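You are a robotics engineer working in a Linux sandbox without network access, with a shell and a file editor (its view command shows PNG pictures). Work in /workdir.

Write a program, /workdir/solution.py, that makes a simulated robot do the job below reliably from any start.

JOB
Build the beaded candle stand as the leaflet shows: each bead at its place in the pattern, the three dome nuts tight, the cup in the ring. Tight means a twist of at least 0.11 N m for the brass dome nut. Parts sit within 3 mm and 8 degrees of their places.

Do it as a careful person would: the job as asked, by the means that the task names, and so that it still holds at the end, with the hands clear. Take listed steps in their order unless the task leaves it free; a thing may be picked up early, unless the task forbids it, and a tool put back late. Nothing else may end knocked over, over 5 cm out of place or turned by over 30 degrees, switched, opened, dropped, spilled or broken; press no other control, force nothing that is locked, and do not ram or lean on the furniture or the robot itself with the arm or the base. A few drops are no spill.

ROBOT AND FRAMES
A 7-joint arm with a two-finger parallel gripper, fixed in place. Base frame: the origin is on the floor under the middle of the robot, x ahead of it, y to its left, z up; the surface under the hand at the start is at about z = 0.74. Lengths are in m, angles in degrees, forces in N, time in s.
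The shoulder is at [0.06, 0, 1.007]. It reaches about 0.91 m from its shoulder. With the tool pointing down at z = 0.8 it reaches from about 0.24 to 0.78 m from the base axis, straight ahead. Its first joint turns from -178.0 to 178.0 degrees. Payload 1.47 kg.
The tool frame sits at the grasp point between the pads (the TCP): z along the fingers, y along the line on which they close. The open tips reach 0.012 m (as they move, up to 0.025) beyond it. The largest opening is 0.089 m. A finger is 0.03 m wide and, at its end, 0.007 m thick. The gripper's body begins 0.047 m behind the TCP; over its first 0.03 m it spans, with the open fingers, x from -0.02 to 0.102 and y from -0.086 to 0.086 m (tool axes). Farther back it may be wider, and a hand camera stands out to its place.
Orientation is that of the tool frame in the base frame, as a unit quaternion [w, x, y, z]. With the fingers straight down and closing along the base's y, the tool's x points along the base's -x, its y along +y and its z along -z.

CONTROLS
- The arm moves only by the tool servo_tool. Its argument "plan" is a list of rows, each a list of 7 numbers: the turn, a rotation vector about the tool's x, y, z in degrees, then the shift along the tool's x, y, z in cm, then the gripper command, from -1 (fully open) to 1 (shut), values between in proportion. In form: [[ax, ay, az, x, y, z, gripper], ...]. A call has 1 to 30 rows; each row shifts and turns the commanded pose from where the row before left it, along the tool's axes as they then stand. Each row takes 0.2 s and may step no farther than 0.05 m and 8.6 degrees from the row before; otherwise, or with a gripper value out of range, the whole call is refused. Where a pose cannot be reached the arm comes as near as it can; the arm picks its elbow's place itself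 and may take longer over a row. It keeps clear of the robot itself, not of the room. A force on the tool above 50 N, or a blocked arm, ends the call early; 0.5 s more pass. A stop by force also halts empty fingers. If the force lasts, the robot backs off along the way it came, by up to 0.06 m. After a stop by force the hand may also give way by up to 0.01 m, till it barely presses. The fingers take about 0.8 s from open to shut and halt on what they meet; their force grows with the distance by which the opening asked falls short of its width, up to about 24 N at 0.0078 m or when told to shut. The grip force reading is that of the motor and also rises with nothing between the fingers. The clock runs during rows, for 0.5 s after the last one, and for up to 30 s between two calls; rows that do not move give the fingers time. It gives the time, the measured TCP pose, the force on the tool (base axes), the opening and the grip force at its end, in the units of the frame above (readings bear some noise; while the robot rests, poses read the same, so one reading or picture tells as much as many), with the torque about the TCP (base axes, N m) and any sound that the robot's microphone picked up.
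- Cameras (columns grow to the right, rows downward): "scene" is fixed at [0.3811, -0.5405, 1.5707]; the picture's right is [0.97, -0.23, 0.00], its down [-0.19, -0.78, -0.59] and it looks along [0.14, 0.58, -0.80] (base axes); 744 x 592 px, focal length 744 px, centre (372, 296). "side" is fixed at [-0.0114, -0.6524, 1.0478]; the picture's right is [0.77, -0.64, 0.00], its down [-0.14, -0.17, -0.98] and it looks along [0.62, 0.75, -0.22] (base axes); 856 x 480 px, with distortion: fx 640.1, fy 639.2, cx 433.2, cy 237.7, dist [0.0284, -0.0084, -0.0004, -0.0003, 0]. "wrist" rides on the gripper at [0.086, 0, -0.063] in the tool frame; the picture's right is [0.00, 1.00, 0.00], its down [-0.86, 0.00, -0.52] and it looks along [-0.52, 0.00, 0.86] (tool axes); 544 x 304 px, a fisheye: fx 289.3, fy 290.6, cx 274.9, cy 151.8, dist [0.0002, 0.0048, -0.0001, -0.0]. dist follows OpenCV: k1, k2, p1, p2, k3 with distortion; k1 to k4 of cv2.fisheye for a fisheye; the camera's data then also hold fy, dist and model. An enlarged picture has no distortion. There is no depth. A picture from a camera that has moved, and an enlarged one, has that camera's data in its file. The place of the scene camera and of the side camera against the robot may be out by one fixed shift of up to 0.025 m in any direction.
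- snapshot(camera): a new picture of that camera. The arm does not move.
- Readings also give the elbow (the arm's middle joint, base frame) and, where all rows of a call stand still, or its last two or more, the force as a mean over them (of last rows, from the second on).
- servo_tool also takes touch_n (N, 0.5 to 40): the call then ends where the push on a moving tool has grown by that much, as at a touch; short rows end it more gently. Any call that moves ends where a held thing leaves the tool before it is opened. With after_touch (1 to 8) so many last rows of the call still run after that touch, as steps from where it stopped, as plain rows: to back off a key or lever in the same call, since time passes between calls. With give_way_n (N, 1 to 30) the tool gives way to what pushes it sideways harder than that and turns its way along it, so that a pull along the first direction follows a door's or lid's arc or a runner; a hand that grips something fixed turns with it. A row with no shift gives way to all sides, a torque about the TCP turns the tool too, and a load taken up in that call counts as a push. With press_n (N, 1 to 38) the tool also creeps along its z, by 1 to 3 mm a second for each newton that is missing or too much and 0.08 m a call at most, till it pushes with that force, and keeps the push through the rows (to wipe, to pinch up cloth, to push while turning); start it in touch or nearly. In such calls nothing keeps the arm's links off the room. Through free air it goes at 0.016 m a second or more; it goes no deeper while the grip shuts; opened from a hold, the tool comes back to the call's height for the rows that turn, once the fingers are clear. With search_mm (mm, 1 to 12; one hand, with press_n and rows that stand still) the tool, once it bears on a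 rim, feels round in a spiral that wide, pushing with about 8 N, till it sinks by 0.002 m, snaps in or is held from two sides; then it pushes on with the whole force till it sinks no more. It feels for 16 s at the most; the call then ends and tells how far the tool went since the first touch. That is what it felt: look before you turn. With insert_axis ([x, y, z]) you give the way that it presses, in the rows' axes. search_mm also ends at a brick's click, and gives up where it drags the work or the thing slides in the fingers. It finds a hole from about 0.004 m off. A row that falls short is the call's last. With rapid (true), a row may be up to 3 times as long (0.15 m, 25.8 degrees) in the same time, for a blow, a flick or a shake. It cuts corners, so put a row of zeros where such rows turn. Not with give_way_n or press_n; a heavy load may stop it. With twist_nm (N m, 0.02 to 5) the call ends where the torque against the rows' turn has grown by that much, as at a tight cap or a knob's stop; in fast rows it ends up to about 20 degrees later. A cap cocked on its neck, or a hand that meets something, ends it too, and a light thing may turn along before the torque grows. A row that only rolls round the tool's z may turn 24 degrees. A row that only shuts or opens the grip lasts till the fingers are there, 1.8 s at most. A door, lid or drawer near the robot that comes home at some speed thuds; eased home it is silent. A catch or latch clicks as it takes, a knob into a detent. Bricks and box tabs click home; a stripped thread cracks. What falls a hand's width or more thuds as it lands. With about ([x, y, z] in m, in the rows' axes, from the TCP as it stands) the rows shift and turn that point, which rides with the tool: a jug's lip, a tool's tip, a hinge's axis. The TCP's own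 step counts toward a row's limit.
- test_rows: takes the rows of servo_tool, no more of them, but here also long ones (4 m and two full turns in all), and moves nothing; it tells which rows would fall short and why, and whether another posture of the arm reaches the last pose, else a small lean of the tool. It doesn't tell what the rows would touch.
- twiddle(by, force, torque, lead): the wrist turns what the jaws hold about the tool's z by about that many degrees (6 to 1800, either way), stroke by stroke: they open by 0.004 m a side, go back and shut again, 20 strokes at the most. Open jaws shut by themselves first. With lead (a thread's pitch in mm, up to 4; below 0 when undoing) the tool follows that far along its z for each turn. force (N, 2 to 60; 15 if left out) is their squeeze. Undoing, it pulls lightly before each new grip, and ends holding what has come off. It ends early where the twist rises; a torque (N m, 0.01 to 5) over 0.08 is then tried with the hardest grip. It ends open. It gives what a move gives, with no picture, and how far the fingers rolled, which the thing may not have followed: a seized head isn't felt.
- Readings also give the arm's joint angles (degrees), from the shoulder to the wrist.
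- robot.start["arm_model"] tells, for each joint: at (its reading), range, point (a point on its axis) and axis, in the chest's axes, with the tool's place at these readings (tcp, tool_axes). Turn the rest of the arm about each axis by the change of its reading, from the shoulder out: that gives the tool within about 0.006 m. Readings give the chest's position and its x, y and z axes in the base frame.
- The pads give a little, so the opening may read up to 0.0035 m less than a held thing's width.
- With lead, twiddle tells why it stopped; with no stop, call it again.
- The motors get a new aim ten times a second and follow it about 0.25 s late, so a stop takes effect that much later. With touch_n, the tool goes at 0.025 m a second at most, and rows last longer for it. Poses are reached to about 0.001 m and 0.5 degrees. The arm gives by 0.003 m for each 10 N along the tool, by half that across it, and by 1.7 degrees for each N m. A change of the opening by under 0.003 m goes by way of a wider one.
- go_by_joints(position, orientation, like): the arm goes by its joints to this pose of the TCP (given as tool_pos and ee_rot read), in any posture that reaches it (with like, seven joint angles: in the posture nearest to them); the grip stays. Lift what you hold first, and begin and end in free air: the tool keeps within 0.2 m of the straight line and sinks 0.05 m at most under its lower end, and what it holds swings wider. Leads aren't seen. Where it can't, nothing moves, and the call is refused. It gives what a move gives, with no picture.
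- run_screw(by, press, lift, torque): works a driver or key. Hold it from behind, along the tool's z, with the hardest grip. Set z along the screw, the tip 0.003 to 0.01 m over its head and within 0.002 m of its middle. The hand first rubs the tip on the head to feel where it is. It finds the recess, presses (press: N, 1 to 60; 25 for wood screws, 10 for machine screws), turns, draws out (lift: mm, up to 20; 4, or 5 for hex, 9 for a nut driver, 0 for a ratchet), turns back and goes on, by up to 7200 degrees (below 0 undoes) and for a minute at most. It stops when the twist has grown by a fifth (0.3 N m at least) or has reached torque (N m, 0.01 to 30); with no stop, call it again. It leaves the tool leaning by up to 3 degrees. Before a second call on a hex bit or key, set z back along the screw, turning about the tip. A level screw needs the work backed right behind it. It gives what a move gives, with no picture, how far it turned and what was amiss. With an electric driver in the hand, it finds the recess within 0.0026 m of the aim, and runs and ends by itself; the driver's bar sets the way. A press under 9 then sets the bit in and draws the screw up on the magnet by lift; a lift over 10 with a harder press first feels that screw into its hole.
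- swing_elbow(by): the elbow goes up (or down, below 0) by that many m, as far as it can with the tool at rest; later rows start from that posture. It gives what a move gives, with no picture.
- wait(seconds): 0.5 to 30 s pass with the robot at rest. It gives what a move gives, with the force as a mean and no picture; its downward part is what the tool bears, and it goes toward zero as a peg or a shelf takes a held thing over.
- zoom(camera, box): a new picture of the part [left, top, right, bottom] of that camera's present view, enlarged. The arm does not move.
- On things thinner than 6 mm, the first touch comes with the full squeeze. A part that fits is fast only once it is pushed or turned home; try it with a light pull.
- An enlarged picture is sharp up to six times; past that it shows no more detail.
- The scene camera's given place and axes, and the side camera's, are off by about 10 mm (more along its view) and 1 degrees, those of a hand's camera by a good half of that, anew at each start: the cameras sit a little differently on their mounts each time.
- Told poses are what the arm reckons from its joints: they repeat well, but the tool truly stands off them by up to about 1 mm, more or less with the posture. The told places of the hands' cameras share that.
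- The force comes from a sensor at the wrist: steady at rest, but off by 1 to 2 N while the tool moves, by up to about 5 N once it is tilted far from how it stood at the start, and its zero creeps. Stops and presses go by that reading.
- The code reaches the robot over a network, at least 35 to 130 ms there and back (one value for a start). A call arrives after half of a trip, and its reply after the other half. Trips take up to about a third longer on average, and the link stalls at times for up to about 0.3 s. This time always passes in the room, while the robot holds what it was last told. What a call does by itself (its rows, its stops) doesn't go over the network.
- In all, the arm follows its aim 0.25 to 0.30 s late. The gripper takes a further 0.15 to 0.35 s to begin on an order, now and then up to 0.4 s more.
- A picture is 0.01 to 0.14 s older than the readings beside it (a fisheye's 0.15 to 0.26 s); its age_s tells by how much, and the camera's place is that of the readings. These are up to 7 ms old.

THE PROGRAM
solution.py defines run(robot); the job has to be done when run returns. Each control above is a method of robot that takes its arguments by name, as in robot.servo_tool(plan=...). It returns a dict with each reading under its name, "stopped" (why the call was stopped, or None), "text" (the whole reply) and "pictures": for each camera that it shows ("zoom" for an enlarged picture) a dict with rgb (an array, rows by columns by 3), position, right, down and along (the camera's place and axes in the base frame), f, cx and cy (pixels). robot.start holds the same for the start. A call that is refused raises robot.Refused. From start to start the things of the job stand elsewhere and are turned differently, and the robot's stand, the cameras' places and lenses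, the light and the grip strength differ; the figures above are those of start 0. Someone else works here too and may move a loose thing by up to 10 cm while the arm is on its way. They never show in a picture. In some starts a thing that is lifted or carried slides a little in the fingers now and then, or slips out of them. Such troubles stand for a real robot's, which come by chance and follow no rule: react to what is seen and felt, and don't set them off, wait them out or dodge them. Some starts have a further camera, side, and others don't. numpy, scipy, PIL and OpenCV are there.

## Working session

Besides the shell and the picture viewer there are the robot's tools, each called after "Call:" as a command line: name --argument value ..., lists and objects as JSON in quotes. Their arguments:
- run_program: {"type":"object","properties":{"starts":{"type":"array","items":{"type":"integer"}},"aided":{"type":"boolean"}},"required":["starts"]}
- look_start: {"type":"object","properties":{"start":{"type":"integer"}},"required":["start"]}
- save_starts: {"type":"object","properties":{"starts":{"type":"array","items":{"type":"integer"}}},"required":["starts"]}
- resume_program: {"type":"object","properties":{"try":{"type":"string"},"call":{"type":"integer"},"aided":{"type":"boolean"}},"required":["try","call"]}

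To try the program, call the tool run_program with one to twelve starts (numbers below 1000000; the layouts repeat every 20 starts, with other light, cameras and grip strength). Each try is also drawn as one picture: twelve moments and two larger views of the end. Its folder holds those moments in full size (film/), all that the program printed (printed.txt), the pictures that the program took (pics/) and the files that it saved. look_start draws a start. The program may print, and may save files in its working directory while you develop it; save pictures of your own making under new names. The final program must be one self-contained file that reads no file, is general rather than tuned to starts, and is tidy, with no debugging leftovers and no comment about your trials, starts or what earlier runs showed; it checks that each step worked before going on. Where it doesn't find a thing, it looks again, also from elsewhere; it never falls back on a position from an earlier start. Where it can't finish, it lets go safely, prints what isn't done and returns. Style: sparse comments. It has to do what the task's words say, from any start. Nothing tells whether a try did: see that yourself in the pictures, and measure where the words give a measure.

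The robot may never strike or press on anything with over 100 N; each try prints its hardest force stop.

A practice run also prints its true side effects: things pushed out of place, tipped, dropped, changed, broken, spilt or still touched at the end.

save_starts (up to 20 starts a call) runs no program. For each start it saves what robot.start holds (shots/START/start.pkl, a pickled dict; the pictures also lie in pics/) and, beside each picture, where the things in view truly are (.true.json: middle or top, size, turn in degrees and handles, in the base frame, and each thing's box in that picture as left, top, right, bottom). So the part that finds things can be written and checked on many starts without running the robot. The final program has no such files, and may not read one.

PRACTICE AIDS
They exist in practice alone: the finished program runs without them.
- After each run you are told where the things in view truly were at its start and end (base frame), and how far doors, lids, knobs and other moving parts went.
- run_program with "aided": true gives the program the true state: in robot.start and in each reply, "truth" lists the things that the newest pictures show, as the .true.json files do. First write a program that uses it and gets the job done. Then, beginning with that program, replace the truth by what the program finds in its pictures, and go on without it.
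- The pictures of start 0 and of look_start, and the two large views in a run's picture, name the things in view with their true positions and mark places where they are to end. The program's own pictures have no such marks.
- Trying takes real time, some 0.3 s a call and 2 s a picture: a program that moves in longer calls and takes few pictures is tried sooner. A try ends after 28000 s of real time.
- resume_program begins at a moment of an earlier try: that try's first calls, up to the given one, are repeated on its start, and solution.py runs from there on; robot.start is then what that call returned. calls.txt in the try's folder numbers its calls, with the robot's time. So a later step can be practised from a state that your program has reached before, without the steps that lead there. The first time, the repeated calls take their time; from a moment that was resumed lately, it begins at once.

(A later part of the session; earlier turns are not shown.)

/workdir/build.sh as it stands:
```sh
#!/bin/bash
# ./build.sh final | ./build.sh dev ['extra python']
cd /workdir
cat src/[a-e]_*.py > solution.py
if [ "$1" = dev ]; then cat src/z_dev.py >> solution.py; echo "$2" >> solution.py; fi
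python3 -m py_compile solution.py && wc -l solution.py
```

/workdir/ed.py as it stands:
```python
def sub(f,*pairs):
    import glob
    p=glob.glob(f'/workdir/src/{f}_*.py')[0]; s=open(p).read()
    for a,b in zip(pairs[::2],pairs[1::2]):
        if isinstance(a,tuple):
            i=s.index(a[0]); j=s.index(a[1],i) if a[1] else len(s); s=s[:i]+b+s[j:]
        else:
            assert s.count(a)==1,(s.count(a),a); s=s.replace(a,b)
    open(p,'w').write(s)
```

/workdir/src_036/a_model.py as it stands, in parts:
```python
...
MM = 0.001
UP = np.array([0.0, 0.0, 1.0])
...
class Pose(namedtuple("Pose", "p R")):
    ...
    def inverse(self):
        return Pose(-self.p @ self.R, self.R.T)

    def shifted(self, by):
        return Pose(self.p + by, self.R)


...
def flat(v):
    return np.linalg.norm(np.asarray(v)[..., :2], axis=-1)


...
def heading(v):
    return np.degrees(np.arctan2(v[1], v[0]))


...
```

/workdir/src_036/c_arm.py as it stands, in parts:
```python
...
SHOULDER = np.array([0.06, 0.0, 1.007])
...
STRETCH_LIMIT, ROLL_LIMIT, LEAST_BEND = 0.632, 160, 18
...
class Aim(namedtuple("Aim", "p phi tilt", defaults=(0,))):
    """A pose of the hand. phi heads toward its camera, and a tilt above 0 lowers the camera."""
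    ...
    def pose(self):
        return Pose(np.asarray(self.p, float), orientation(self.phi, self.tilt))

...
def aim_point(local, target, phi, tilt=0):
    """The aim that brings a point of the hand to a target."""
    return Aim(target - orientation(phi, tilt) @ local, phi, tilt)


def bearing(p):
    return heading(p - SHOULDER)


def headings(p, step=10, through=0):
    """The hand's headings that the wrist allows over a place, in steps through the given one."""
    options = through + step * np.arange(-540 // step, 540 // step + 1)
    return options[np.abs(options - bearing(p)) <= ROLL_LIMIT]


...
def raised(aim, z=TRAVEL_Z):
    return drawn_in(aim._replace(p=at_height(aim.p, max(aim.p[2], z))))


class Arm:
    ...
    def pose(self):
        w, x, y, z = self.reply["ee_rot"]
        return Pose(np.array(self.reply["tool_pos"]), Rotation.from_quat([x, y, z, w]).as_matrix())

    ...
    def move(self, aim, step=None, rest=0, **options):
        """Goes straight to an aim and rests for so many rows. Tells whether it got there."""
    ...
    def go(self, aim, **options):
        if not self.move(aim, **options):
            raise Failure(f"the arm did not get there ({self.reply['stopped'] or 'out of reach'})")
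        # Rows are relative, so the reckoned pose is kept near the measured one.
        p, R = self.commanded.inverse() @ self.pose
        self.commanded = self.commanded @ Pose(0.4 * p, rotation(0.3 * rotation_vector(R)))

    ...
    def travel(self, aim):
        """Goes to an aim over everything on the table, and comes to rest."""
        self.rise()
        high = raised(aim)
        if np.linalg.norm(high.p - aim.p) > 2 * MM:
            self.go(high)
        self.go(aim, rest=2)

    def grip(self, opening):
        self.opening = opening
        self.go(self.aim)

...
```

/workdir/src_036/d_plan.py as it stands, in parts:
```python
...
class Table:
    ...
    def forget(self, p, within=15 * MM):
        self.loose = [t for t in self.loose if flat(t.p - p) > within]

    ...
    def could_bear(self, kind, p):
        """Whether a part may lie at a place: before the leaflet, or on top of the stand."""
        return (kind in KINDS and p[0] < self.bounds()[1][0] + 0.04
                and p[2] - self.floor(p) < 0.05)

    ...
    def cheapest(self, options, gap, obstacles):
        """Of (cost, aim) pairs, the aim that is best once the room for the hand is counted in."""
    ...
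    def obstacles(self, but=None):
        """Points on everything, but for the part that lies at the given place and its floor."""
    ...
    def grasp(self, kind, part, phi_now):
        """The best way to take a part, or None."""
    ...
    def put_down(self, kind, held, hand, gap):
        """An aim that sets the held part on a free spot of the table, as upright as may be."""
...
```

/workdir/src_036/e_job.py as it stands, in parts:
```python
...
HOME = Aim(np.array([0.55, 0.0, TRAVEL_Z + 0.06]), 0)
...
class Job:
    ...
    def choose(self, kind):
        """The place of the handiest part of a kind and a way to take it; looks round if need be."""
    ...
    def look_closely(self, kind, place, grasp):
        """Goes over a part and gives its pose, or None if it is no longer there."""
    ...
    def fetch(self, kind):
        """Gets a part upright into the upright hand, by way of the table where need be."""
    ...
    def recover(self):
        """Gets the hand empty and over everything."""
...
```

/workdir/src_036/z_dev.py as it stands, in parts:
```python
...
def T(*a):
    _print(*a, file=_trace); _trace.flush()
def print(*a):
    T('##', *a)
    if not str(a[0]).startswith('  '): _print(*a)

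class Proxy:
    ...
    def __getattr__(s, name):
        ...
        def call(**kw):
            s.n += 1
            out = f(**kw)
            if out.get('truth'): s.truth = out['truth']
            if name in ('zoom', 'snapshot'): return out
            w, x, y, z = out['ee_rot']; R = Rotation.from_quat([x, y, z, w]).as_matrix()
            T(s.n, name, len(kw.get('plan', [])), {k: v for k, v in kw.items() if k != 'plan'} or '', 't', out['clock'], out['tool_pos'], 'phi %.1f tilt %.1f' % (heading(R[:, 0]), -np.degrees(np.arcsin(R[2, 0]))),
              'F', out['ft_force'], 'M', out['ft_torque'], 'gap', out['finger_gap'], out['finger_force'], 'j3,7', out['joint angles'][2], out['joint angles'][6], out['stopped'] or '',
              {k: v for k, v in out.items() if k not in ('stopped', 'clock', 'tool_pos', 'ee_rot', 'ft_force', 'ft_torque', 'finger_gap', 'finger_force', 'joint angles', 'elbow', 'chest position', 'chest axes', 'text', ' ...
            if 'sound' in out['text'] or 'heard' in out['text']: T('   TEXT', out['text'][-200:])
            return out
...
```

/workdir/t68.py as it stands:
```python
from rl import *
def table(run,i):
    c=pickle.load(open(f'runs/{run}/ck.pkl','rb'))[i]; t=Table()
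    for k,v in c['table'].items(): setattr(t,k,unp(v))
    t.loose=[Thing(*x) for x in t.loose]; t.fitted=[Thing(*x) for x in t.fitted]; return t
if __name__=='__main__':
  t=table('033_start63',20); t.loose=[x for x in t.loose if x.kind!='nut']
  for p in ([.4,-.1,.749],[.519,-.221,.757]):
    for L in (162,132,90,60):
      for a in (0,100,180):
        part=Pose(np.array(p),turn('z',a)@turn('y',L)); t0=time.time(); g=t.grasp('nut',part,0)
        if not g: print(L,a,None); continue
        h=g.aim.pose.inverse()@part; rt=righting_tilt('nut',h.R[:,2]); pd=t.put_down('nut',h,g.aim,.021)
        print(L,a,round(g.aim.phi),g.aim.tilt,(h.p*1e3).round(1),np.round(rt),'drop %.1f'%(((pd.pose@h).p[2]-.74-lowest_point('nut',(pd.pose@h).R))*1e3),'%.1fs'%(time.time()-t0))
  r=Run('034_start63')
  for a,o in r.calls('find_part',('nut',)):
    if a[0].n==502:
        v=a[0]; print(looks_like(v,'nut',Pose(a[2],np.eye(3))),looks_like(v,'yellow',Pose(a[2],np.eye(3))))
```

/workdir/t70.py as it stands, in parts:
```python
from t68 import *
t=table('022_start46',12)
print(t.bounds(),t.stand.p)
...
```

Call:
run_program --starts '[66]'

```text
start 66: the program ran to its end; ended at 45 s after 31 calls; force stops 0; side effects: none; picture: runs/037_start66/film.png
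truly, at the start (base frame, m): brown wooden bead middle [0.729, 0.244, 0.757], turned 42.0 degrees; brown wooden bead middle [0.475, 0.276, 0.749], turned 169.0 degrees; brown wooden bead middle [0.623, 0.322, 0.757], turned 37.0 degrees; red round bead middle [0.588, 0.215, 0.757], turned -31.0 degrees; yellow round bead middle [0.45, 0.369, 0.749], turned 69.0 degrees; blue round bead middle [0.578, 0.342, 0.757], turned -90.0 degrees; blue round bead middle [0.714, 0.431, 0.749], turned 43.0 degrees; red round bead middle [0.74, 0.285, 0.757], turned -90.0 degrees; yellow round bead middle [0.431, 0.068, 0.749], turned -110.0 degrees; yellow round bead middle [0.578, 0.285, 0.757], turned -90.0 degrees; blue round bead middle [0.761, 0.352, 0.757], turned -122.0 degrees; red round bead middle [0.674, 0.235, 0.757], turned 13.0 degrees; white faceted bead middle [0.632, 0.228, 0.757], turned -90.0 degrees; white faceted bead middle [0.686, 0.285, 0.757], turned -90.0 degrees; white faceted bead middle [0.625, 0.445, 0.749], turned 107.0 degrees; wooden top ring middle [0.692, -0.12, 0.762], turned -90.0 degrees
truly, at the end (base frame, m): brown wooden bead middle [0.729, 0.244, 0.757], turned 42.0 degrees; brown wooden bead middle [0.475, 0.276, 0.749], turned 169.0 degrees; brown wooden bead middle [0.623, 0.322, 0.757], turned 37.0 degrees; red round bead middle [0.588, 0.215, 0.757], turned -31.0 degrees; yellow round bead middle [0.45, 0.369, 0.749], turned 69.0 degrees; blue round bead middle [0.578, 0.342, 0.757], turned -90.0 degrees; blue round bead middle [0.714, 0.431, 0.749], turned 43.0 degrees; red round bead middle [0.74, 0.285, 0.757], turned -90.0 degrees; yellow round bead middle [0.431, 0.068, 0.749], turned -110.0 degrees; yellow round bead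 middle [0.578, 0.285, 0.757], turned -90.0 degrees; blue round bead middle [0.761, 0.352, 0.757], turned -122.0 degrees; red round bead middle [0.674, 0.235, 0.757], turned 13.0 degrees; white faceted bead middle [0.632, 0.228, 0.757], turned -90.0 degrees; white faceted bead middle [0.686, 0.285, 0.757], turned -90.0 degrees; white faceted bead middle [0.625, 0.445, 0.749], turned 107.0 degrees; wooden top ring middle [0.692, -0.12, 0.762], turned -90.0 degrees
3.5, 76.1, -6.7, 39.7, 10.3, 24.4, -4.4]  14.6
-40 0.643 r 0.862 True [1.2 1.9 0.4] [-0.1 -0.  -0. ] [33.3, 78.0, -6.9, 36.1, 10.0, 26.1, -3.9]  15.7
-40 0.646 r 0.865 True [1.5 2.  0.6] [-0.1 -0.  -0. ] [32.7, 82.1, -7.1, 28.6, 9.5, 29.6, -3.1]  16.8
-40 0.62 r 0.839 True [1.4 1.3 1. ] [-0.1 -0.  -0. ] [34.3, 67.5, -5.8, 55.9, 11.2, 16.9, -6.3]  18.3
-45 0.6 r 0.830 True [1.7 1.8 1.1] [-0.3  0.1 -0.2] [34.0, 63.8, -3.7, 66.4, 12.0, 4.9, -8.7]  19.6
-45 0.63 r 0.860 True [0.9 2.4 1.3] [-0.3  0.1 -0.2] [33.8, 73.1, -5.6, 48.9, 11.1, 13.3, -6.2]  21.3
-45 0.636 r 0.866 True [0.8 1.8 1.2] [-0.3  0.1 -0.2] [33.7, 75.6, -6.0, 44.1, 10.8, 15.5, -5.5]  22.4
-45 0.64 r 0.870 True [0.9 1.8 1.2] [-0.3  0.1 -0.2] [33.5, 78.0, -6.4, 39.6, 10.5, 17.6, -4.9]  23.5
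-45 0.643 r 0.873 True [0.9 2.1 0.7] [-0.3  0.1 -0.2] [33.3, 79.6, -6.5, 36.6, 10.3, 19.1, -4.5]  24.6
-45 0.646 r 0.876 True [1.5 1.9 0.9] [-0.3  0.1 -0.2] [32.8, 83.8, -6.9, 28.8, 9.7, 22.7, -3.4]  25.7
-45 0.62 r 0.850 True [1.3 1.6 1.3] [-0.3  0.1 -0.2] [35.2, 69.6, -6.8, 55.5, 15.8, 10.3, -9.8]  27.2
-50 0.6 r 0.838 True [1.  1.7 1.3] [-0.2  0.2 -0.1] [33.6, 65.7, -1.9, 66.3, 16.4, -2.2, -14.0]  28.5
-50 0.63 r 0.868 True [1.1 2.1 1.4] [-0.3  0.  -0.1] [34.3, 75.1, -5.7, 48.5, 15.7, 6.7, -10.2]  30.2
-50 0.636 r 0.874 True [1.6 2.1 1.4] [-0.2  0.2 -0.1] [34.3, 77.9, -6.6, 43.2, 15.3, 9.2, -9.0]  31.3
-50 0.64 r 0.879 True [1.3 2.1 1.2] [-0.3 -0.  -0.1] [34.1, 80.4, -7.3, 38.7, 14.9, 11.3, -8.0]  32.4
-50 0.643 r 0.882 True [0.8 1.8 0.3] [-0.3  0.1 -0.1] [33.9, 82.0, -7.7, 35.7, 14.6, 12.7, -7.3]  33.5
-50 0.646 r 0.885 True [0.7 2.1 1.4] [-0.3  0.1 -0.1] [33.3, 86.1, -8.5, 28.1, 13.7, 16.1, -5.7]  34.7
-50 0.62 r 0.858 True [1.4 2.2 1.2] [-0.1  0.  -0.2] [34.4, 71.4, -4.5, 55.4, 16.8, 3.3, -12.3]  36.3
-55 0.6 r 0.844 True [1.4 2.2 1.3] [-0.4  0.1 -0.2] [31.9, 67.9, 1.8, 65.9, 16.3, -9.4, -16.7]  37.6
-55 0.63 r 0.874 True [1.2 1.8 1.6] [-0.4  0.1 -0.2] [33.8, 77.3, -3.5, 48.0, 16.6, -0.3, -12.8]  39.3
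-55 0.636 r 0.880 True [1.6 1.5 0.9] [-0.3  0.1 -0.3] [34.0, 79.8, -4.8, 43.2, 16.4, 2.1, -11.5]  40.4
-55 0.64 r 0.884 True [1.  2.  1.4] [-0.2  0.2 -0.1] [33.9, 82.3, -5.8, 38.7, 16.1, 4.2, -10.3]  41.5
-55 0.643 r 0.887 True [1.3 2.7 1.7] [-0.4  0.1 -0.2] [33.7, 84.7, -6.7, 34.1, 15.7, 6.4, -9.1]  42.7
-55 0.646 r 0.890 True [1.3 2.1 1.5] [-0.2  0.2 -0.1] [33.4, 88.4, -7.9, 27.3, 14.8, 9.5, -7.0]  43.8
-55 0.62 r 0.864 True [1.4 1.8 1.5] [-0.2  0.2 -0.1] [34.5, 73.8, -2.3, 54.2, 24.7, -3.3, -21.3]  45.3
```

```bash
cd /workdir && cp final_b.py solution.py && cat runs/037_start66/printed.txt; grep -h "j3,7" runs/033_*/trace.txt | wc -l
```

```text
-40 0.6 r 0.819 True [1.3 1.5 1.4] [-0.1 -0.  -0. ] [34.6, 62.0, -5.1, 66.3, 11.8, 12.0, -7.7]  10.7
-40 0.63 r 0.849 True [1.5 2.8 1.1] [-0.1 -0.  -0. ] [33.9, 71.4, -6.2, 48.6, 10.8, 20.4, -5.5]  12.4
-40 0.636 r 0.855 True [1.1 2.  0.8] [-0.2  0.   0.1] [33.8, 73.9, -6.5, 44.0, 10.5, 22.5, -4.9]  13.5
-40 0.64 r 0.859 True [1.2 2.1 0.6] [-0.1 -0.  -0. ] [33.5, 76.1, -6.7, 39.7, 10.3, 24.4, -4.4]  14.6
-40 0.643 r 0.862 True [1.2 1.9 0.4] [-0.1 -0.  -0. ] [33.3, 78.0, -6.9, 36.1, 10.0, 26.1, -3.9]  15.7
-40 0.646 r 0.865 True [1.5 2.  0.6] [-0.1 -0.  -0. ] [32.7, 82.1, -7.1, 28.6, 9.5, 29.6, -3.1]  16.8
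-40 0.62 r 0.839 True [1.4 1.3 1. ] [-0.1 -0.  -0. ] [34.3, 67.5, -5.8, 55.9, 11.2, 16.9, -6.3]  18.3
-45 0.6 r 0.830 True [1.7 1.8 1.1] [-0.3  0.1 -0.2] [34.0, 63.8, -3.7, 66.4, 12.0, 4.9, -8.7]  19.6
-45 0.63 r 0.860 True [0.9 2.4 1.3] [-0.3  0.1 -0.2] [33.8, 73.1, -5.6, 48.9, 11.1, 13.3, -6.2]  21.3
-45 0.636 r 0.866 True [0.8 1.8 1.2] [-0.3  0.1 -0.2] [33.7, 75.6, -6.0, 44.1, 10.8, 15.5, -5.5]  22.4
-45 0.64 r 0.870 True [0.9 1.8 1.2] [-0.3  0.1 -0.2] [33.5, 78.0, -6.4, 39.6, 10.5, 17.6, -4.9]  23.5
-45 0.643 r 0.873 True [0.9 2.1 0.7] [-0.3  0.1 -0.2] [33.3, 79.6, -6.5, 36.6, 10.3, 19.1, -4.5]  24.6
-45 0.646 r 0.876 True [1.5 1.9 0.9] [-0.3  0.1 -0.2] [32.8, 83.8, -6.9, 28.8, 9.7, 22.7, -3.4]  25.7
-45 0.62 r 0.850 True [1.3 1.6 1.3] [-0.3  0.1 -0.2] [35.2, 69.6, -6.8, 55.5, 15.8, 10.3, -9.8]  27.2
-50 0.6 r 0.838 True [1.  1.7 1.3] [-0.2  0.2 -0.1] [33.6, 65.7, -1.9, 66.3, 16.4, -2.2, -14.0]  28.5
-50 0.63 r 0.868 True [1.1 2.1 1.4] [-0.3  0.  -0.1] [34.3, 75.1, -5.7, 48.5, 15.7, 6.7, -10.2]  30.2
-50 0.636 r 0.874 True [1.6 2.1 1.4] [-0.2  0.2 -0.1] [34.3, 77.9, -6.6, 43.2, 15.3, 9.2, -9.0]  31.3
-50 0.64 r 0.879 True [1.3 2.1 1.2] [-0.3 -0.  -0.1] [34.1, 80.4, -7.3, 38.7, 14.9, 11.3, -8.0]  32.4
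-50 0.643 r 0.882 True [0.8 1.8 0.3] [-0.3  0.1 -0.1] [33.9, 82.0, -7.7, 35.7, 14.6, 12.7, -7.3]  33.5
-50 0.646 r 0.885 True [0.7 2.1 1.4] [-0.3  0.1 -0.1] [33.3, 86.1, -8.5, 28.1, 13.7, 16.1, -5.7]  34.7
-50 0.62 r 0.858 True [1.4 2.2 1.2] [-0.1  0.  -0.2] [34.4, 71.4, -4.5, 55.4, 16.8, 3.3, -12.3]  36.3
-55 0.6 r 0.844 True [1.4 2.2 1.3] [-0.4  0.1 -0.2] [31.9, 67.9, 1.8, 65.9, 16.3, -9.4, -16.7]  37.6
-55 0.63 r 0.874 True [1.2 1.8 1.6] [-0.4  0.1 -0.2] [33.8, 77.3, -3.5, 48.0, 16.6, -0.3, -12.8]  39.3
-55 0.636 r 0.880 True [1.6 1.5 0.9] [-0.3  0.1 -0.3] [34.0, 79.8, -4.8, 43.2, 16.4, 2.1, -11.5]  40.4
-55 0.64 r 0.884 True [1.  2.  1.4] [-0.2  0.2 -0.1] [33.9, 82.3, -5.8, 38.7, 16.1, 4.2, -10.3]  41.5
-55 0.643 r 0.887 True [1.3 2.7 1.7] [-0.4  0.1 -0.2] [33.7, 84.7, -6.7, 34.1, 15.7, 6.4, -9.1]  42.7
-55 0.646 r 0.890 True [1.3 2.1 1.5] [-0.2  0.2 -0.1] [33.4, 88.4, -7.9, 27.3, 14.8, 9.5, -7.0]  43.8
-55 0.62 r 0.864 True [1.4 1.8 1.5] [-0.2  0.2 -0.1] [34.5, 73.8, -2.3, 54.2, 24.7, -3.3, -21.3]  45.3
4771
```

View /workdir/runs/037_start66/film.png

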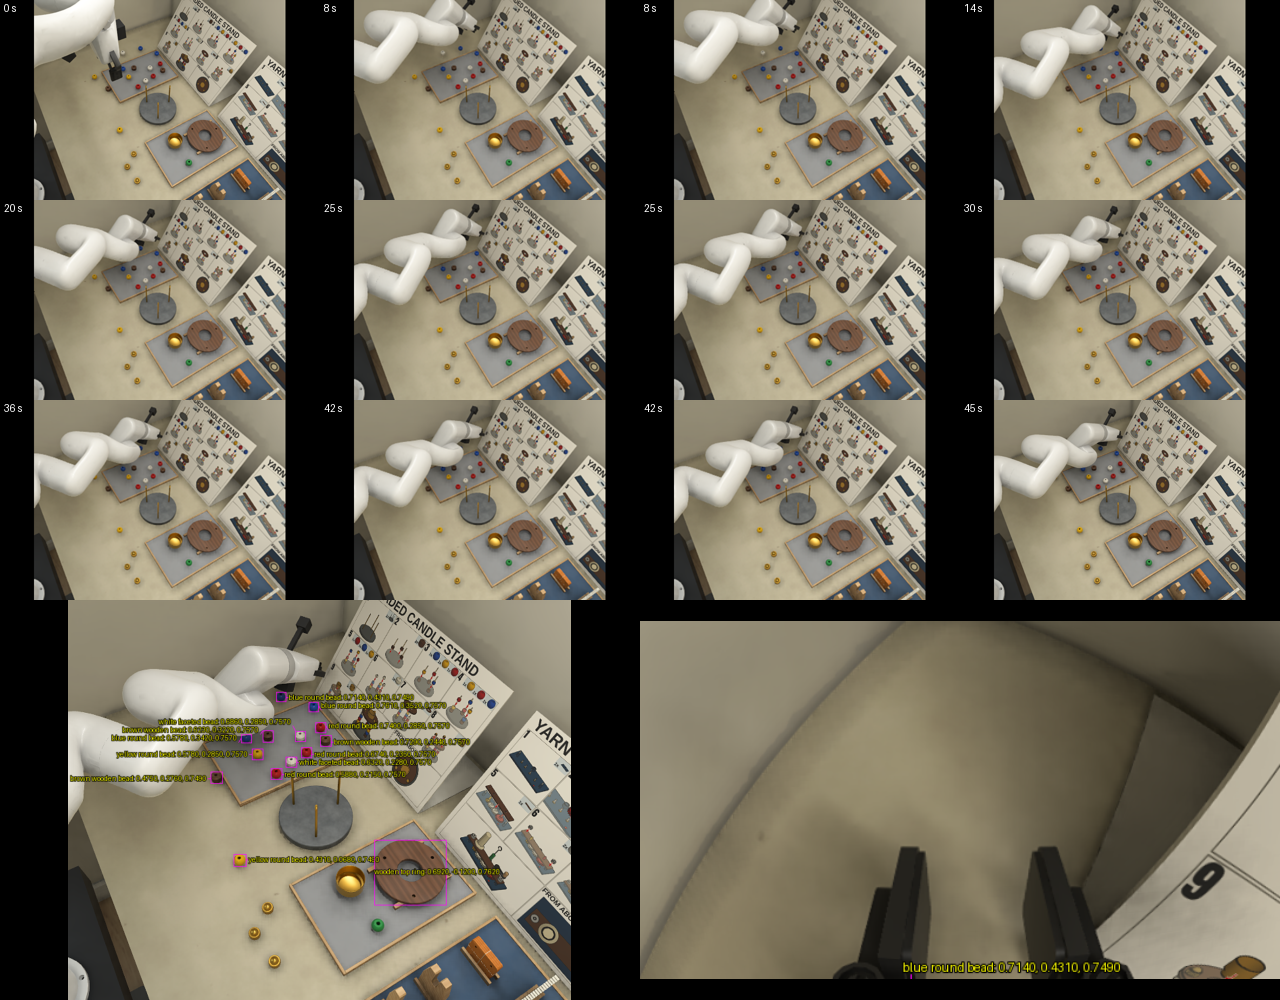

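```bash
cd /workdir && python3 - <<'E'
from ed import sub
sub('c',
'''STRETCH_LIMIT, ROLL_LIMIT, LEAST_BEND = 0.632, 160, 18
''','''STRETCH_LIMIT, ROLL_LIMIT, LEAST_BEND = 0.632, 160, 18
FULL_STRETCH, FAR_OUT, FAR_TILT = 0.643, 0.81, -42
''',
'''def posture(aim):
''','''def straight_out(aim):
    """Whether the hand points far out in the arm's plane, where elbow and wrist may straighten."""
    return (flat(aim.p - SHOULDER) > FAR_OUT and aim.tilt < FAR_TILT
            and abs(bearing(aim.p) - aim.phi) < 3)


def stretch_limit(aim):
    return FULL_STRETCH if straight_out(aim) else STRETCH_LIMIT


def posture(aim):
''',
'''    for _ in range(3):
        outward''','''    for _ in range(1 if straight_out(aim) else 3):
        outward''',
'''    return (0.15 < stretch < STRETCH_LIMIT and bend > LEAST_BEND
''','''    return (0.15 < stretch < stretch_limit(aim) and (bend > LEAST_BEND or straight_out(aim))
''',
'''    while posture(aim)[0] > STRETCH_LIMIT + 3 * MM and''','''    while posture(aim)[0] > stretch_limit(aim) + 3 * MM and''')
sub('d',
'''        for tilt in range(-40, 26, 5):''','''        all_round = headings(part.p, through=0 if upright else heading(part.R[:, 2]))
        for tilt in range(-50, 26, 5):''',
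'''            for phi in headings(part.p, through=0 if upright else heading(part.R[:, 2])):
''','''            for phi in all_round if tilt > FAR_TILT else [bearing(part.p)]:
''',
'''        options = []
        all_round = headings(part.p, through=0 if upright else heading(part.R[:, 2]))
''','''        all_round = headings(part.p, through=0 if upright else heading(part.R[:, 2]))
        options = []
''')
sub('e','"""From over an aim, feels the way down by a depth, and to the sides where it meets a rim."""','"""From over an aim, feels the way down by a depth, and sideways where it meets a rim."""')
E
./build.sh final; cat off.py; cat > t71.py <<'E'
from t68 import *
t=table('022_start46',2); L=t.loose
for p in ([.714,.431,.749],[.76,.43,.749],[.77,.44,.749],[.775,.445,.749],[.78,.445,.749],[.79,.44,.749],[.804,.445,.749],[.80,.465,.749],[.74,.53,.749],[.72,.56,.749],[.808,.47,.749]):
    p=np.array(p); t.loose=[x for x in L if flat(x.p-p)>.03 and flat(x.p-[.714,.431,0])>.02]
    g=t.grasp('blue',Pose(p,np.eye(3)),0); print(p,'%.3f'%flat(p-SHOULDER),t.could_bear('blue',p),g and (round(g.aim.phi),g.aim.tilt,np.round(posture(g.aim),3)),end=' ')
    if g:
        h=g.aim.pose.inverse()@Pose(p,np.eye(3)); pd=t.put_down('blue',h,g.aim,.021); print((h.p*1e3).round(1),pd.p.round(3),pd.phi,pd.tilt,np.round(posture(pd),2), np.round(posture(raised(g.aim)),3))
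        a,b=raised(g.aim),raised(pd)
        print('    ',[tuple(np.round(posture(Aim(*(x+s*(y-x) for x,y in zip(a,b)))))[1:]) for s in np.linspace(0,1,9)])
    else: print()
E
python3 t71.py
```

```text
1554 solution.py
import pickle,json,time,glob,mont
for f in sorted(glob.glob('/workdir/src/[a-e]_*.py')): exec(compile(open(f).read(),f,'exec'))
np.set_printoptions(suppress=True,linewidth=170,legacy='1.25')
M0=Rotation.from_matrix(np.array([[0,1,0],[-0.855,0,-0.5186],[-0.5186,0,0.855]]).T).as_matrix()
TOLD=Pose(np.array([0.0863,0,-0.064]),M0)
FIX10=Pose(TOLD.p+M0@[-0.00166,-0.00252,0.00926]+[0,0,0.001],M0@rotation([-0.01646,0.00039,-0.00299]))
def mk(p,r,mount=TOLD,gain=np.ones(3)):
    R=Rotation.from_matrix(np.array([p['right'],p['down'],p['along']]).T).as_matrix()
    return View(p,Pose(np.array(r['tool_pos']),R@M0.T),mount,gain)
def truth(s):
    T={}
    for c in ['scene','side','wrist']:
        for t in json.load(open(f'shots/{s%20}/pics/000_{c}.true.json'))['things']: T[(t['name'],tuple(t['centre']))]=t
    return [({'wooden':'ring'}.get(t['name'].split()[0],t['name'].split()[0]),np.array(t['centre'])) for t in T.values()]
def draw(v,pieces,pose,im=None,keep=None):
    im=v.rgb.clip(0,255).astype(np.uint8)[:,:,::-1].copy() if im is None else im
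    if pose is not None:
        for i,P,n in outlines(v,pieces,pose,keep):
            for u in v.project(pose(P)): cv2.circle(im,(int(round(u[0])),int(round(u[1]))),1,(255,0,255),-1)
    return im
[0.714 0.431 0.749] 0.783 True (50, -25, array([  0.615,  33.194, -27.367])) [-8.  0. 21.] [0.4   0.218 0.772] 80 -25 [   0.29   19.73 -103.45] [  0.624  50.049 -23.11 ]
     [(50.0, -23.0), (42.0, -31.0), (38.0, -38.0), (36.0, -45.0), (35.0, -52.0), (35.0, -59.0), (36.0, -65.0), (38.0, -70.0), (41.0, -75.0)]
[0.76  0.43  0.749] 0.822 True (30, -30, array([ 0.631, 29.594,  2.874])) [-8.   0.  21.6] [0.396 0.221 0.772] -20 -30 [  0.3   26.44 119.47] [ 0.634 45.042  2.365]
     [(45.0, 2.0), (34.0, 14.0), (29.0, 26.0), (27.0, 40.0), (28.0, 52.0), (30.0, 63.0), (34.0, 73.0), (38.0, 81.0), (44.0, 89.0)]
[0.77  0.44  0.749] 0.835 True (32, -50, array([0.604, 5.291, 0.   ])) [-11.    0.   20.2] [0.441 0.132 0.771] 100 -50 [   0.37   59.13 -149.75] [0.589 6.935 0.   ]
     [(7.0, 0.0), (8.0, -18.0), (15.0, -63.0), (24.0, -89.0), (34.0, -102.0), (44.0, -110.0), (54.0, -117.0), (64.0, -123.0), (74.0, -130.0)]
[0.775 0.445 0.749] 0.842 True (32, -50, array([0.611, 3.607, 0.   ])) [-11.    0.   20.2] [0.441 0.132 0.771] 100 -50 [   0.37   59.13 -149.75] [0.596 8.26  0.   ]
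     [(8.0, 0.0), (8.0, -18.0), (15.0, -62.0), (24.0, -88.0), (34.0, -101.0), (44.0, -110.0), (54.0, -117.0), (64.0, -123.0), (74.0, -130.0)]
[0.78  0.445 0.749] 0.846 True (32, -50, array([ 0.615,  2.501, -0.   ])) [-11.   -0.   20.2] [0.441 0.132 0.771] 100 -50 [   0.37   59.13 -149.75] [ 0.6    9.122 -0.   ]
     [(9.0, -0.0), (8.0, -19.0), (15.0, -62.0), (24.0, -88.0), (34.0, -101.0), (44.0, -110.0), (54.0, -117.0), (64.0, -123.0), (74.0, -130.0)]
[0.79  0.44  0.749] 0.852 True (31, -50, array([0.621, 0.848, 0.   ])) [-11.    0.   20.2] [0.441 0.132 0.771] 100 -50 [   0.37   59.13 -149.75] [ 0.606 10.393  0.   ]
     [(10.0, 0.0), (8.0, -20.0), (15.0, -61.0), (24.0, -87.0), (34.0, -101.0), (44.0, -110.0), (54.0, -117.0), (64.0, -123.0), (74.0, -130.0)]
[0.804 0.445 0.749] 0.867 True (31, -50, array([ 0.635,  4.089, -0.   ])) [-11.   -0.   20.2] [0.441 0.132 0.771] 100 -50 [   0.37   59.13 -149.75] [ 0.621 13.964 -0.   ]
     [(14.0, -0.0), (9.0, -22.0), (15.0, -60.0), (24.0, -86.0), (34.0, -100.0), (44.0, -109.0), (54.0, -117.0), (64.0, -123.0), (74.0, -130.0)]
[0.8   0.465 0.749] 0.874 True (32, -50, array([ 0.642,  7.421, -0.   ])) [-11.   -0.   20.2] [0.441 0.132 0.771] 100 -50 [   0.37   59.13 -149.75] [ 0.628 16.034 -0.   ]
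     [(16.0, -0.0), (9.0, -22.0), (15.0, -59.0), (24.0, -86.0), (34.0, -100.0), (44.0, -109.0), (54.0, -116.0), (64.0, -123.0), (74.0, -130.0)]
[0.74  0.53  0.749] 0.862 True (38, -45, array([ 0.638, 12.108, -0.   ])) [-11.    0.   20.2] [0.421 0.154 0.772] 100 -45 [   0.34   52.26 -146.54] [ 0.629 23.16  -0.   ]
     [(23.0, -0.0), (13.0, -24.0), (15.0, -49.0), (21.0, -73.0), (30.0, -90.0), (39.0, -101.0), (48.0, -109.0), (58.0, -117.0), (68.0, -125.0)]
[0.72  0.56  0.749] 0.866 True None 
[0.808 0.47  0.749] 0.883 True None 
```

```bash
cd /workdir && python3 - <<'E'
from ed import sub
sub('c','0.643, 0.81, -42','0.643, 0.82, -42',
'''        """The elbow wanders as the arm works, until a joint would come to its end."""
        return abs(self.reply["joint angles"][2]) > 35
''','''        """Elbow and forearm wander as the arm works, until a joint would come to its end."""
        joints = self.reply["joint angles"]
        return abs(joints[2]) > 35 or abs(joints[4]) > 90
''')
E
./build.sh dev 'STOP=14'
```

```text
1685 solution.py
```

Call:
run_program --starts '[66]'

```text
start 66: the program ran to its end; ended at 589 s after 395 calls; force stops 0; side effects: none; picture: runs/038_start66/film.png
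truly, at the start (base frame, m): brown wooden bead middle [0.729, 0.244, 0.757], turned 42.0 degrees; brown wooden bead middle [0.475, 0.276, 0.749], turned 169.0 degrees; brown wooden bead middle [0.623, 0.322, 0.757], turned 37.0 degrees; red round bead middle [0.588, 0.215, 0.757], turned -31.0 degrees; yellow round bead middle [0.45, 0.369, 0.749], turned 69.0 degrees; blue round bead middle [0.578, 0.342, 0.757], turned -90.0 degrees; blue round bead middle [0.714, 0.431, 0.749], turned 43.0 degrees; red round bead middle [0.74, 0.285, 0.757], turned -90.0 degrees; yellow round bead middle [0.431, 0.068, 0.749], turned -110.0 degrees; yellow round bead middle [0.578, 0.285, 0.757], turned -90.0 degrees; blue round bead middle [0.761, 0.352, 0.757], turned -122.0 degrees; red round bead middle [0.674, 0.235, 0.757], turned 13.0 degrees; white faceted bead middle [0.632, 0.228, 0.757], turned -90.0 degrees; white faceted bead middle [0.686, 0.285, 0.757], turned -90.0 degrees; white faceted bead middle [0.625, 0.445, 0.749], turned 107.0 degrees; wooden top ring middle [0.692, -0.12, 0.762], turned -90.0 degrees
truly, at the end (base frame, m): brown wooden bead middle [0.659, 0.08, 0.768], turned 106.0 degrees; brown wooden bead middle [0.581, 0.035, 0.768], turned 165.0 degrees; brown wooden bead middle [0.582, 0.126, 0.768], turned 27.0 degrees; red round bead middle [0.659, 0.081, 0.786], turned -127.0 degrees; yellow round bead middle [0.58, 0.036, 0.804], turned -170.0 degrees; blue round bead middle [0.581, 0.035, 0.786], turned 3.0 degrees; blue round bead middle [0.581, 0.125, 0.822], turned 163.0 degrees; red round bead middle [0.581, 0.035, 0.822], turned 88.0 degrees; yellow round bead middle [0.581, 0.126, 0.786], turned -107.0 degrees; yellow round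 bead middle [0.659, 0.08, 0.822], turned -90.0 degrees; blue round bead middle [0.659, 0.08, 0.804], turned -130.0 degrees; red round bead middle [0.581, 0.125, 0.804], turned 15.0 degrees; white faceted bead middle [0.632, 0.228, 0.757], turned -90.0 degrees; white faceted bead middle [0.686, 0.285, 0.757], turned -90.0 degrees; white faceted bead middle [0.625, 0.445, 0.749], turned 107.0 degrees; wooden top ring middle [0.692, -0.12, 0.762], turned -90.0 degrees
yellow bead on the front right rod: the part has shifted in the fingers
The stand is built.
```

```bash
cd /workdir && awk '/== step 12/,/== step 13/' runs/038_start66/trace.txt | cut -c1-230 | grep -v "^   find_part (pic[0-9]*, \(white\|red\|nut\|yellow\|brown\|green\|cup\|ring\)" | head -70; grep "find_part.*blue" runs/038_start66/trace.txt | cut -c1-170 | grep -v None
```

```text
== step 12 blue bead on the front left rod call 343
344 servo_tool 17  t 507.2 [0.7141, 0.4312, 0.9303] phi -120.0 tilt 25.0 F [-0.4, -0.5, -0.6] M [0.11, -0.08, -0.02] gap 0.0491 0.0 j3,7 -5.4 142.1  
345 servo_tool 5  t 508.9 [0.7132, 0.4301, 0.8264] phi -120.0 tilt 25.0 F [-0.6, -0.4, -0.4] M [0.09, -0.1, -0.02] gap 0.0491 0.0 j3,7 -4.0 137.8  {'mean force': [-0.29, -0.45, -0.84]}
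   find_part (pic346, blue, [0.7151 0.432  0.749 ]) -> [0.7156 0.433  0.7482] lean 0.2 to -159 yaw 2.1 [0.98 0.97 0.  ]
347 servo_tool 2  t 511.1 [0.7137, 0.4309, 0.8265] phi -120.0 tilt 25.0 F [-0.3, -0.3, -0.3] M [0.06, -0.06, -0.01] gap 0.0324 0.0 j3,7 -4.0 138.0  
348 servo_tool 3 {'touch_n': 4.0} t 514.2 [0.7146, 0.4311, 0.7712] phi -119.7 tilt 24.9 F [0.0, -0.3, -0.2] M [0.05, -0.01, 0.01] gap 0.0324 0.1 j3,7 -3.4 136.4  
349 servo_tool 1  t 515.4 [0.7148, 0.4308, 0.7714] phi -120.0 tilt 24.9 F [0.0, -0.2, -0.2] M [0.06, -0.02, 0.0] gap 0.0229 28.1 j3,7 -3.5 136.7  {'mean force': [-0.02, -0.29, -0.26]}
350 servo_tool 3  t 516.8 [0.7139, 0.4311, 0.8258] phi -120.0 tilt 24.8 F [-0.2, -0.2, -0.3] M [0.05, -0.04, 0.0] gap 0.0229 28.1 j3,7 -4.6 138.3  
351 servo_tool 5  t 518.7 [0.7143, 0.4307, 0.9298] phi -120.0 tilt 24.8 F [-0.2, -0.5, -0.4] M [0.09, -0.04, 0.02] gap 0.0229 28.2 j3,7 -6.3 142.3  
352 servo_tool 15  t 522.5 [0.4002, 0.2379, 0.93] phi -100.0 tilt 24.9 F [-0.6, 0.0, -0.8] M [0.07, -0.08, -0.04] gap 0.0229 27.5 j3,7 -1.9 105.5  
353 servo_tool 8  t 524.7 [0.4002, 0.239, 0.7967] phi -100.1 tilt 25.0 F [-0.2, -0.4, -0.8] M [0.1, -0.04, 0.0] gap 0.0229 28.4 j3,7 -1.8 76.1  {'mean force': [0.04, -0.41, -0.99]}
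354 servo_tool 9 {'touch_n': 4.0} t 527.2 [0.4004, 0.2391, 0.772] phi -100.0 tilt 25.0 F [-0.3, -0.2, -0.6] M [0.08, -0.05, -0.01] gap 0.0229 27.8 j3,7 -0.3 67.8  
355 servo_tool 1  t 528.5 [0.4004, 0.239, 0.7719] phi -100.0 tilt 25.0 F [-0.2, -0.3, -0.4] M [0.07, -0.05, -0.02] gap 0.0331 0.0 j3,7 -0.4 67.8  {'mean force': [-0.22, -0.27, -0.55]}
356 servo_tool 4  t 529.9 [0.3995, 0.2384, 0.8015] phi -100.1 tilt 24.9 F [-0.2, -0.1, -0.4] M [0.05, -0.05, -0.02] gap 0.0331 0.1 j3,7 -1.7 77.6  
357 servo_tool 4  t 531.4 [0.3987, 0.2386, 0.9306] phi -99.7 tilt 25.1 F [-0.2, -0.2, -0.8] M [0.09, -0.05, -0.01] gap 0.0331 0.0 j3,7 -0.8 105.1  
358 servo_tool 4  t 532.9 [0.4007, 0.2404, 0.9302] phi -100.0 tilt -0.1 F [0.0, -0.4, -0.2] M [0.07, -0.01, -0.01] gap 0.05 0.2 j3,7 10.9 133.9  
359 servo_tool 5  t 534.6 [0.4006, 0.2401, 0.8224] phi -100.0 tilt 0.0 F [-0.1, -0.4, -0.3] M [0.06, -0.03, -0.01] gap 0.05 0.1 j3,7 11.4 136.2  {'mean force': [0.25, -0.18, -0.75]}
   find_part (pic360, blue, [0.4006 0.241  0.749 ]) -> [0.401  0.2415 0.7464] lean 0.2 to -137 yaw 1.0 [0.99 0.95 0.  ]
361 servo_tool 2  t 536.5 [0.4006, 0.2402, 0.8224] phi -100.0 tilt 0.0 F [-0.2, -0.4, -0.2] M [0.07, -0.04, -0.01] gap 0.032 0.1 j3,7 11.4 136.2  
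362 servo_tool 3 {'touch_n': 4.0} t 539.5 [0.4009, 0.2403, 0.7669] phi -100.0 tilt 0.0 F [0.0, -0.6, -0.2] M [0.09, -0.01, 0.0] gap 0.032 0.1 j3,7 10.2 138.8  
363 servo_tool 1  t 540.8 [0.4009, 0.2403, 0.767] phi -100.0 tilt 0.0 F [0.1, -0.5, 0.0] M [0.08, 0.0, -0.01] gap 0.0229 27.7 j3,7 10.2 138.8  {'mean force': [-0.02, -0.46, -0.15]}
364 servo_tool 3  t 542.1 [0.4003, 0.2397, 0.8221] phi -100.0 tilt 0.0 F [-0.3, -0.2, -0.4] M [0.04, -0.06, -0.01] gap 0.0229 28.0 j3,7 11.3 136.1  
365 servo_tool 5  t 543.9 [0.4004, 0.24, 0.9303] phi -100.0 tilt 0.0 F [-0.3, 0.0, -0.4] M [0.01, -0.06, 0.0] gap 0.0229 27.9 j3,7 11.3 133.7  
366 servo_tool 14  t 547.4 [0.581, 0.1253, 0.9294] phi -0.2 tilt 0.2 F [-0.4, -0.2, -0.3] M [0.03, -0.08, 0.0] gap 0.0229 27.5 j3,7 3.1 14.2  
367 servo_tool 3  t 548.6 [0.5799, 0.1249, 0.9085] phi 0.3 tilt -0.1 F [-0.2, -0.2, 0.0] M [0.05, -0.04, 0.0] gap 0.0229 28.6 j3,7 3.1 13.8  {'mean force': [0.01, -0.24, -0.56]}
   find_tip (pic368, [0.5809 0.1254 0.865 ], 0.05199999999999999) -> [0.5815 0.1255 0.865 ] [0.98]
   find_held (pic368, blue, [0.0004 0.     0.0179] lean 179.8 to 37 yaw -101.0) -> [ 0.001  -0.      0.0174] lean 179.8 to 151 yaw -104.0 [0.78 0.54 0.  ]
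369 servo_tool 5  t 550.4 [0.5808, 0.1255, 0.8956] phi 0.3 tilt -0.1 F [0.0, -0.2, -0.3] M [0.04, 0.0, 0.0] gap 0.0229 28.1 j3,7 3.1 13.9  
370 servo_tool 14 {'touch_n': 4.0} t 551.8 [0.5811, 0.1253, 0.8894] phi 0.3 tilt -0.1 F [-0.7, -0.6, 0.1] M [0.06, -0.01, -0.01] gap 0.0229 28.1 j3,7 3.1 14.0 stopped in row 4: the force on the tool changed by as much as was asked
371 servo_tool 13 {'touch_n': 6.0} t 552.9 [0.5813, 0.1254, 0.8893] phi 0.3 tilt -0.1 F [-0.3, -0.1, -0.1] M [0.03, -0.06, 0.0] gap 0.0229 27.6 j3,7 3.1 14.0 stopped in row 3: the force on the tool changed by as much as was asked;
372 servo_tool 5  t 554.6 [0.58, 0.1257, 0.8931] phi -0.2 tilt 0.1 F [-0.1, -0.2, -0.2] M [0.04, -0.03, 0.0] gap 0.0229 27.8 j3,7 3.0 14.8  
373 servo_tool 14 {'touch_n': 4.0} t 558.0 [0.5799, 0.1254, 0.8404] phi -0.2 tilt 0.1 F [-0.4, -0.4, -0.2] M [0.07, -0.07, 0.0] gap 0.0229 27.8 j3,7 2.9 15.1  
374 servo_tool 1  t 559.3 [0.5798, 0.1254, 0.8403] phi -0.2 tilt 0.1 F [-0.2, -0.4, -0.2] M [0.07, -0.04, 0.0] gap 0.0331 0.1 j3,7 2.9 15.1  {'mean force': [-0.16, -0.36, -0.06]}
375 servo_tool 3  t 560.6 [0.5796, 0.1258, 0.9295] phi -0.2 tilt 0.1 F [0.0, -0.3, -0.5] M [0.05, 0.0, -0.01] gap 0.0331 0.1 j3,7 3.2 14.7  
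376 servo_tool 3  t 561.9 [0.6006, 0.1255, 0.9299] phi -0.2 tilt 0.2 F [0.1, -0.2, -0.4] M [0.04, 0.01, -0.01] gap 0.0331 0.0 j3,7 2.9 14.2  {'mean force': [0.17, -0.08, -0.37]}
   find_fitted (pic377, blue, [0.5809 0.1254 0.822 ] lean 0.0 to -146 yaw 0.1) -> [0.5804 0.1254 0.8217] lean 0.4 to 4 yaw -1.9 [0.84 0.45 0.  ]
== step 13 yellow bead on the back rod call 377
   find_part (pic59, blue, [0.5787 0.3426 0.757 ]) -> [0.5791 0.3457 0.7464] lean 0.2 to -173 yaw -4.7 [0.99 0.86 0.  ]
   find_part (pic60, blue, [0.7152 0.4325 0.749 ]) -> [0.7198 0.4382 0.7371] lean 0.3 to -162 yaw -3.0 [0.99 0.91 0.  ]
   find_part (pic61, blue, [0.7623 0.3535 0.757 ]) -> [0.7648 0.3548 0.752 ] lean 0.2 to -24 yaw -1.6 [0.83 0.97 0.  ]
   find_part (pic133, blue, [0.5787 0.3426 0.757 ]) -> [0.5794 0.3456 0.7464] lean 0.2 to -173 yaw -4.1 [0.99 0.89 0.  ]
   find_part (pic134, blue, [0.7152 0.4325 0.749 ]) -> [0.7204 0.4384 0.736 ] lean 0.3 to -164 yaw -1.6 [0.99 0.92 0.  ]
   find_part (pic135, blue, [0.7623 0.3535 0.757 ]) -> [0.7643 0.3546 0.7529] lean 0.2 to -22 yaw 0.3 [0.84 0.97 0.  ]
   find_part (pic159, blue, [0.5787 0.3427 0.757 ]) -> [0.5782 0.3442 0.755 ] lean 0.2 to -87 yaw -0.0 [0.97 0.95 0.  ]
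   find_part (pic282, blue, [0.7621 0.3534 0.757 ]) -> [0.7598 0.3516 0.7534] lean 0.3 to 51 yaw -4.7 [0.96 0.98 0.  ]
   find_part (pic296, blue, [0.3996 0.2398 0.749 ]) -> [0.3983 0.2395 0.7464] lean 0.3 to 6 yaw 2.5 [0.98 0.96 0.  ]
   find_part (pic346, blue, [0.7151 0.432  0.749 ]) -> [0.7156 0.433  0.7482] lean 0.2 to -159 yaw 2.1 [0.98 0.97 0.  ]
   find_part (pic360, blue, [0.4006 0.241  0.749 ]) -> [0.401  0.2415 0.7464] lean 0.2 to -137 yaw 1.0 [0.99 0.95 0.  ]
```

```bash
cd /workdir && cat > far_hook.py <<'E'
STOP=2
def AFTER(s):
    a=s.arm; loc=[-.011,0,.0202]
    s.fetch('green'); s.put_down()
    for far in ([.804,.445],[.775,.455],[.745,.525],[.798,.463],[.795,.425]):
        s.recover()
        part=s.look_closely('green',*s.choose('green')); p=part.p
        aim=s.table.cheapest([(0.01*abs(f),aim_point(loc,p,f,-50)) for f in headings(p,20)],.032,s.table.obstacles(p))
        a.opening=.032; a.travel(aim.shifted(.03*UP)); a.go(aim,touch_n=4); a.grip(0)
        q=np.r_[far,.7495]; out=aim_point(loc,q,bearing(q),-50)
        a.travel(out.shifted(.03*UP)); a.move(out,touch_n=4,step=.003); a.grip(.033); a.go(out.shifted(.04*UP)); a.travel(HOME)
        s.table.forget(p); T('== FAR',far)
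        try:
            s.recover(); s.fetch('green'); print('far',far,'ok',a.reply['joint angles'],a.reply['clock']); s.put_down()
        except Failure as e: print('far',far,e); return
E
sed -i "s/'j3,7', out\['joint angles'\]\[2\], out\['joint angles'\]\[6\]/'j3,7', out['joint angles'][2], out['joint angles'][6], 'j5,6', out['joint angles'][4], out['joint angles'][5]/" src/z_dev.py; ./build.sh dev "$(cat far_hook.py)"
```

```text
1699 solution.py
```

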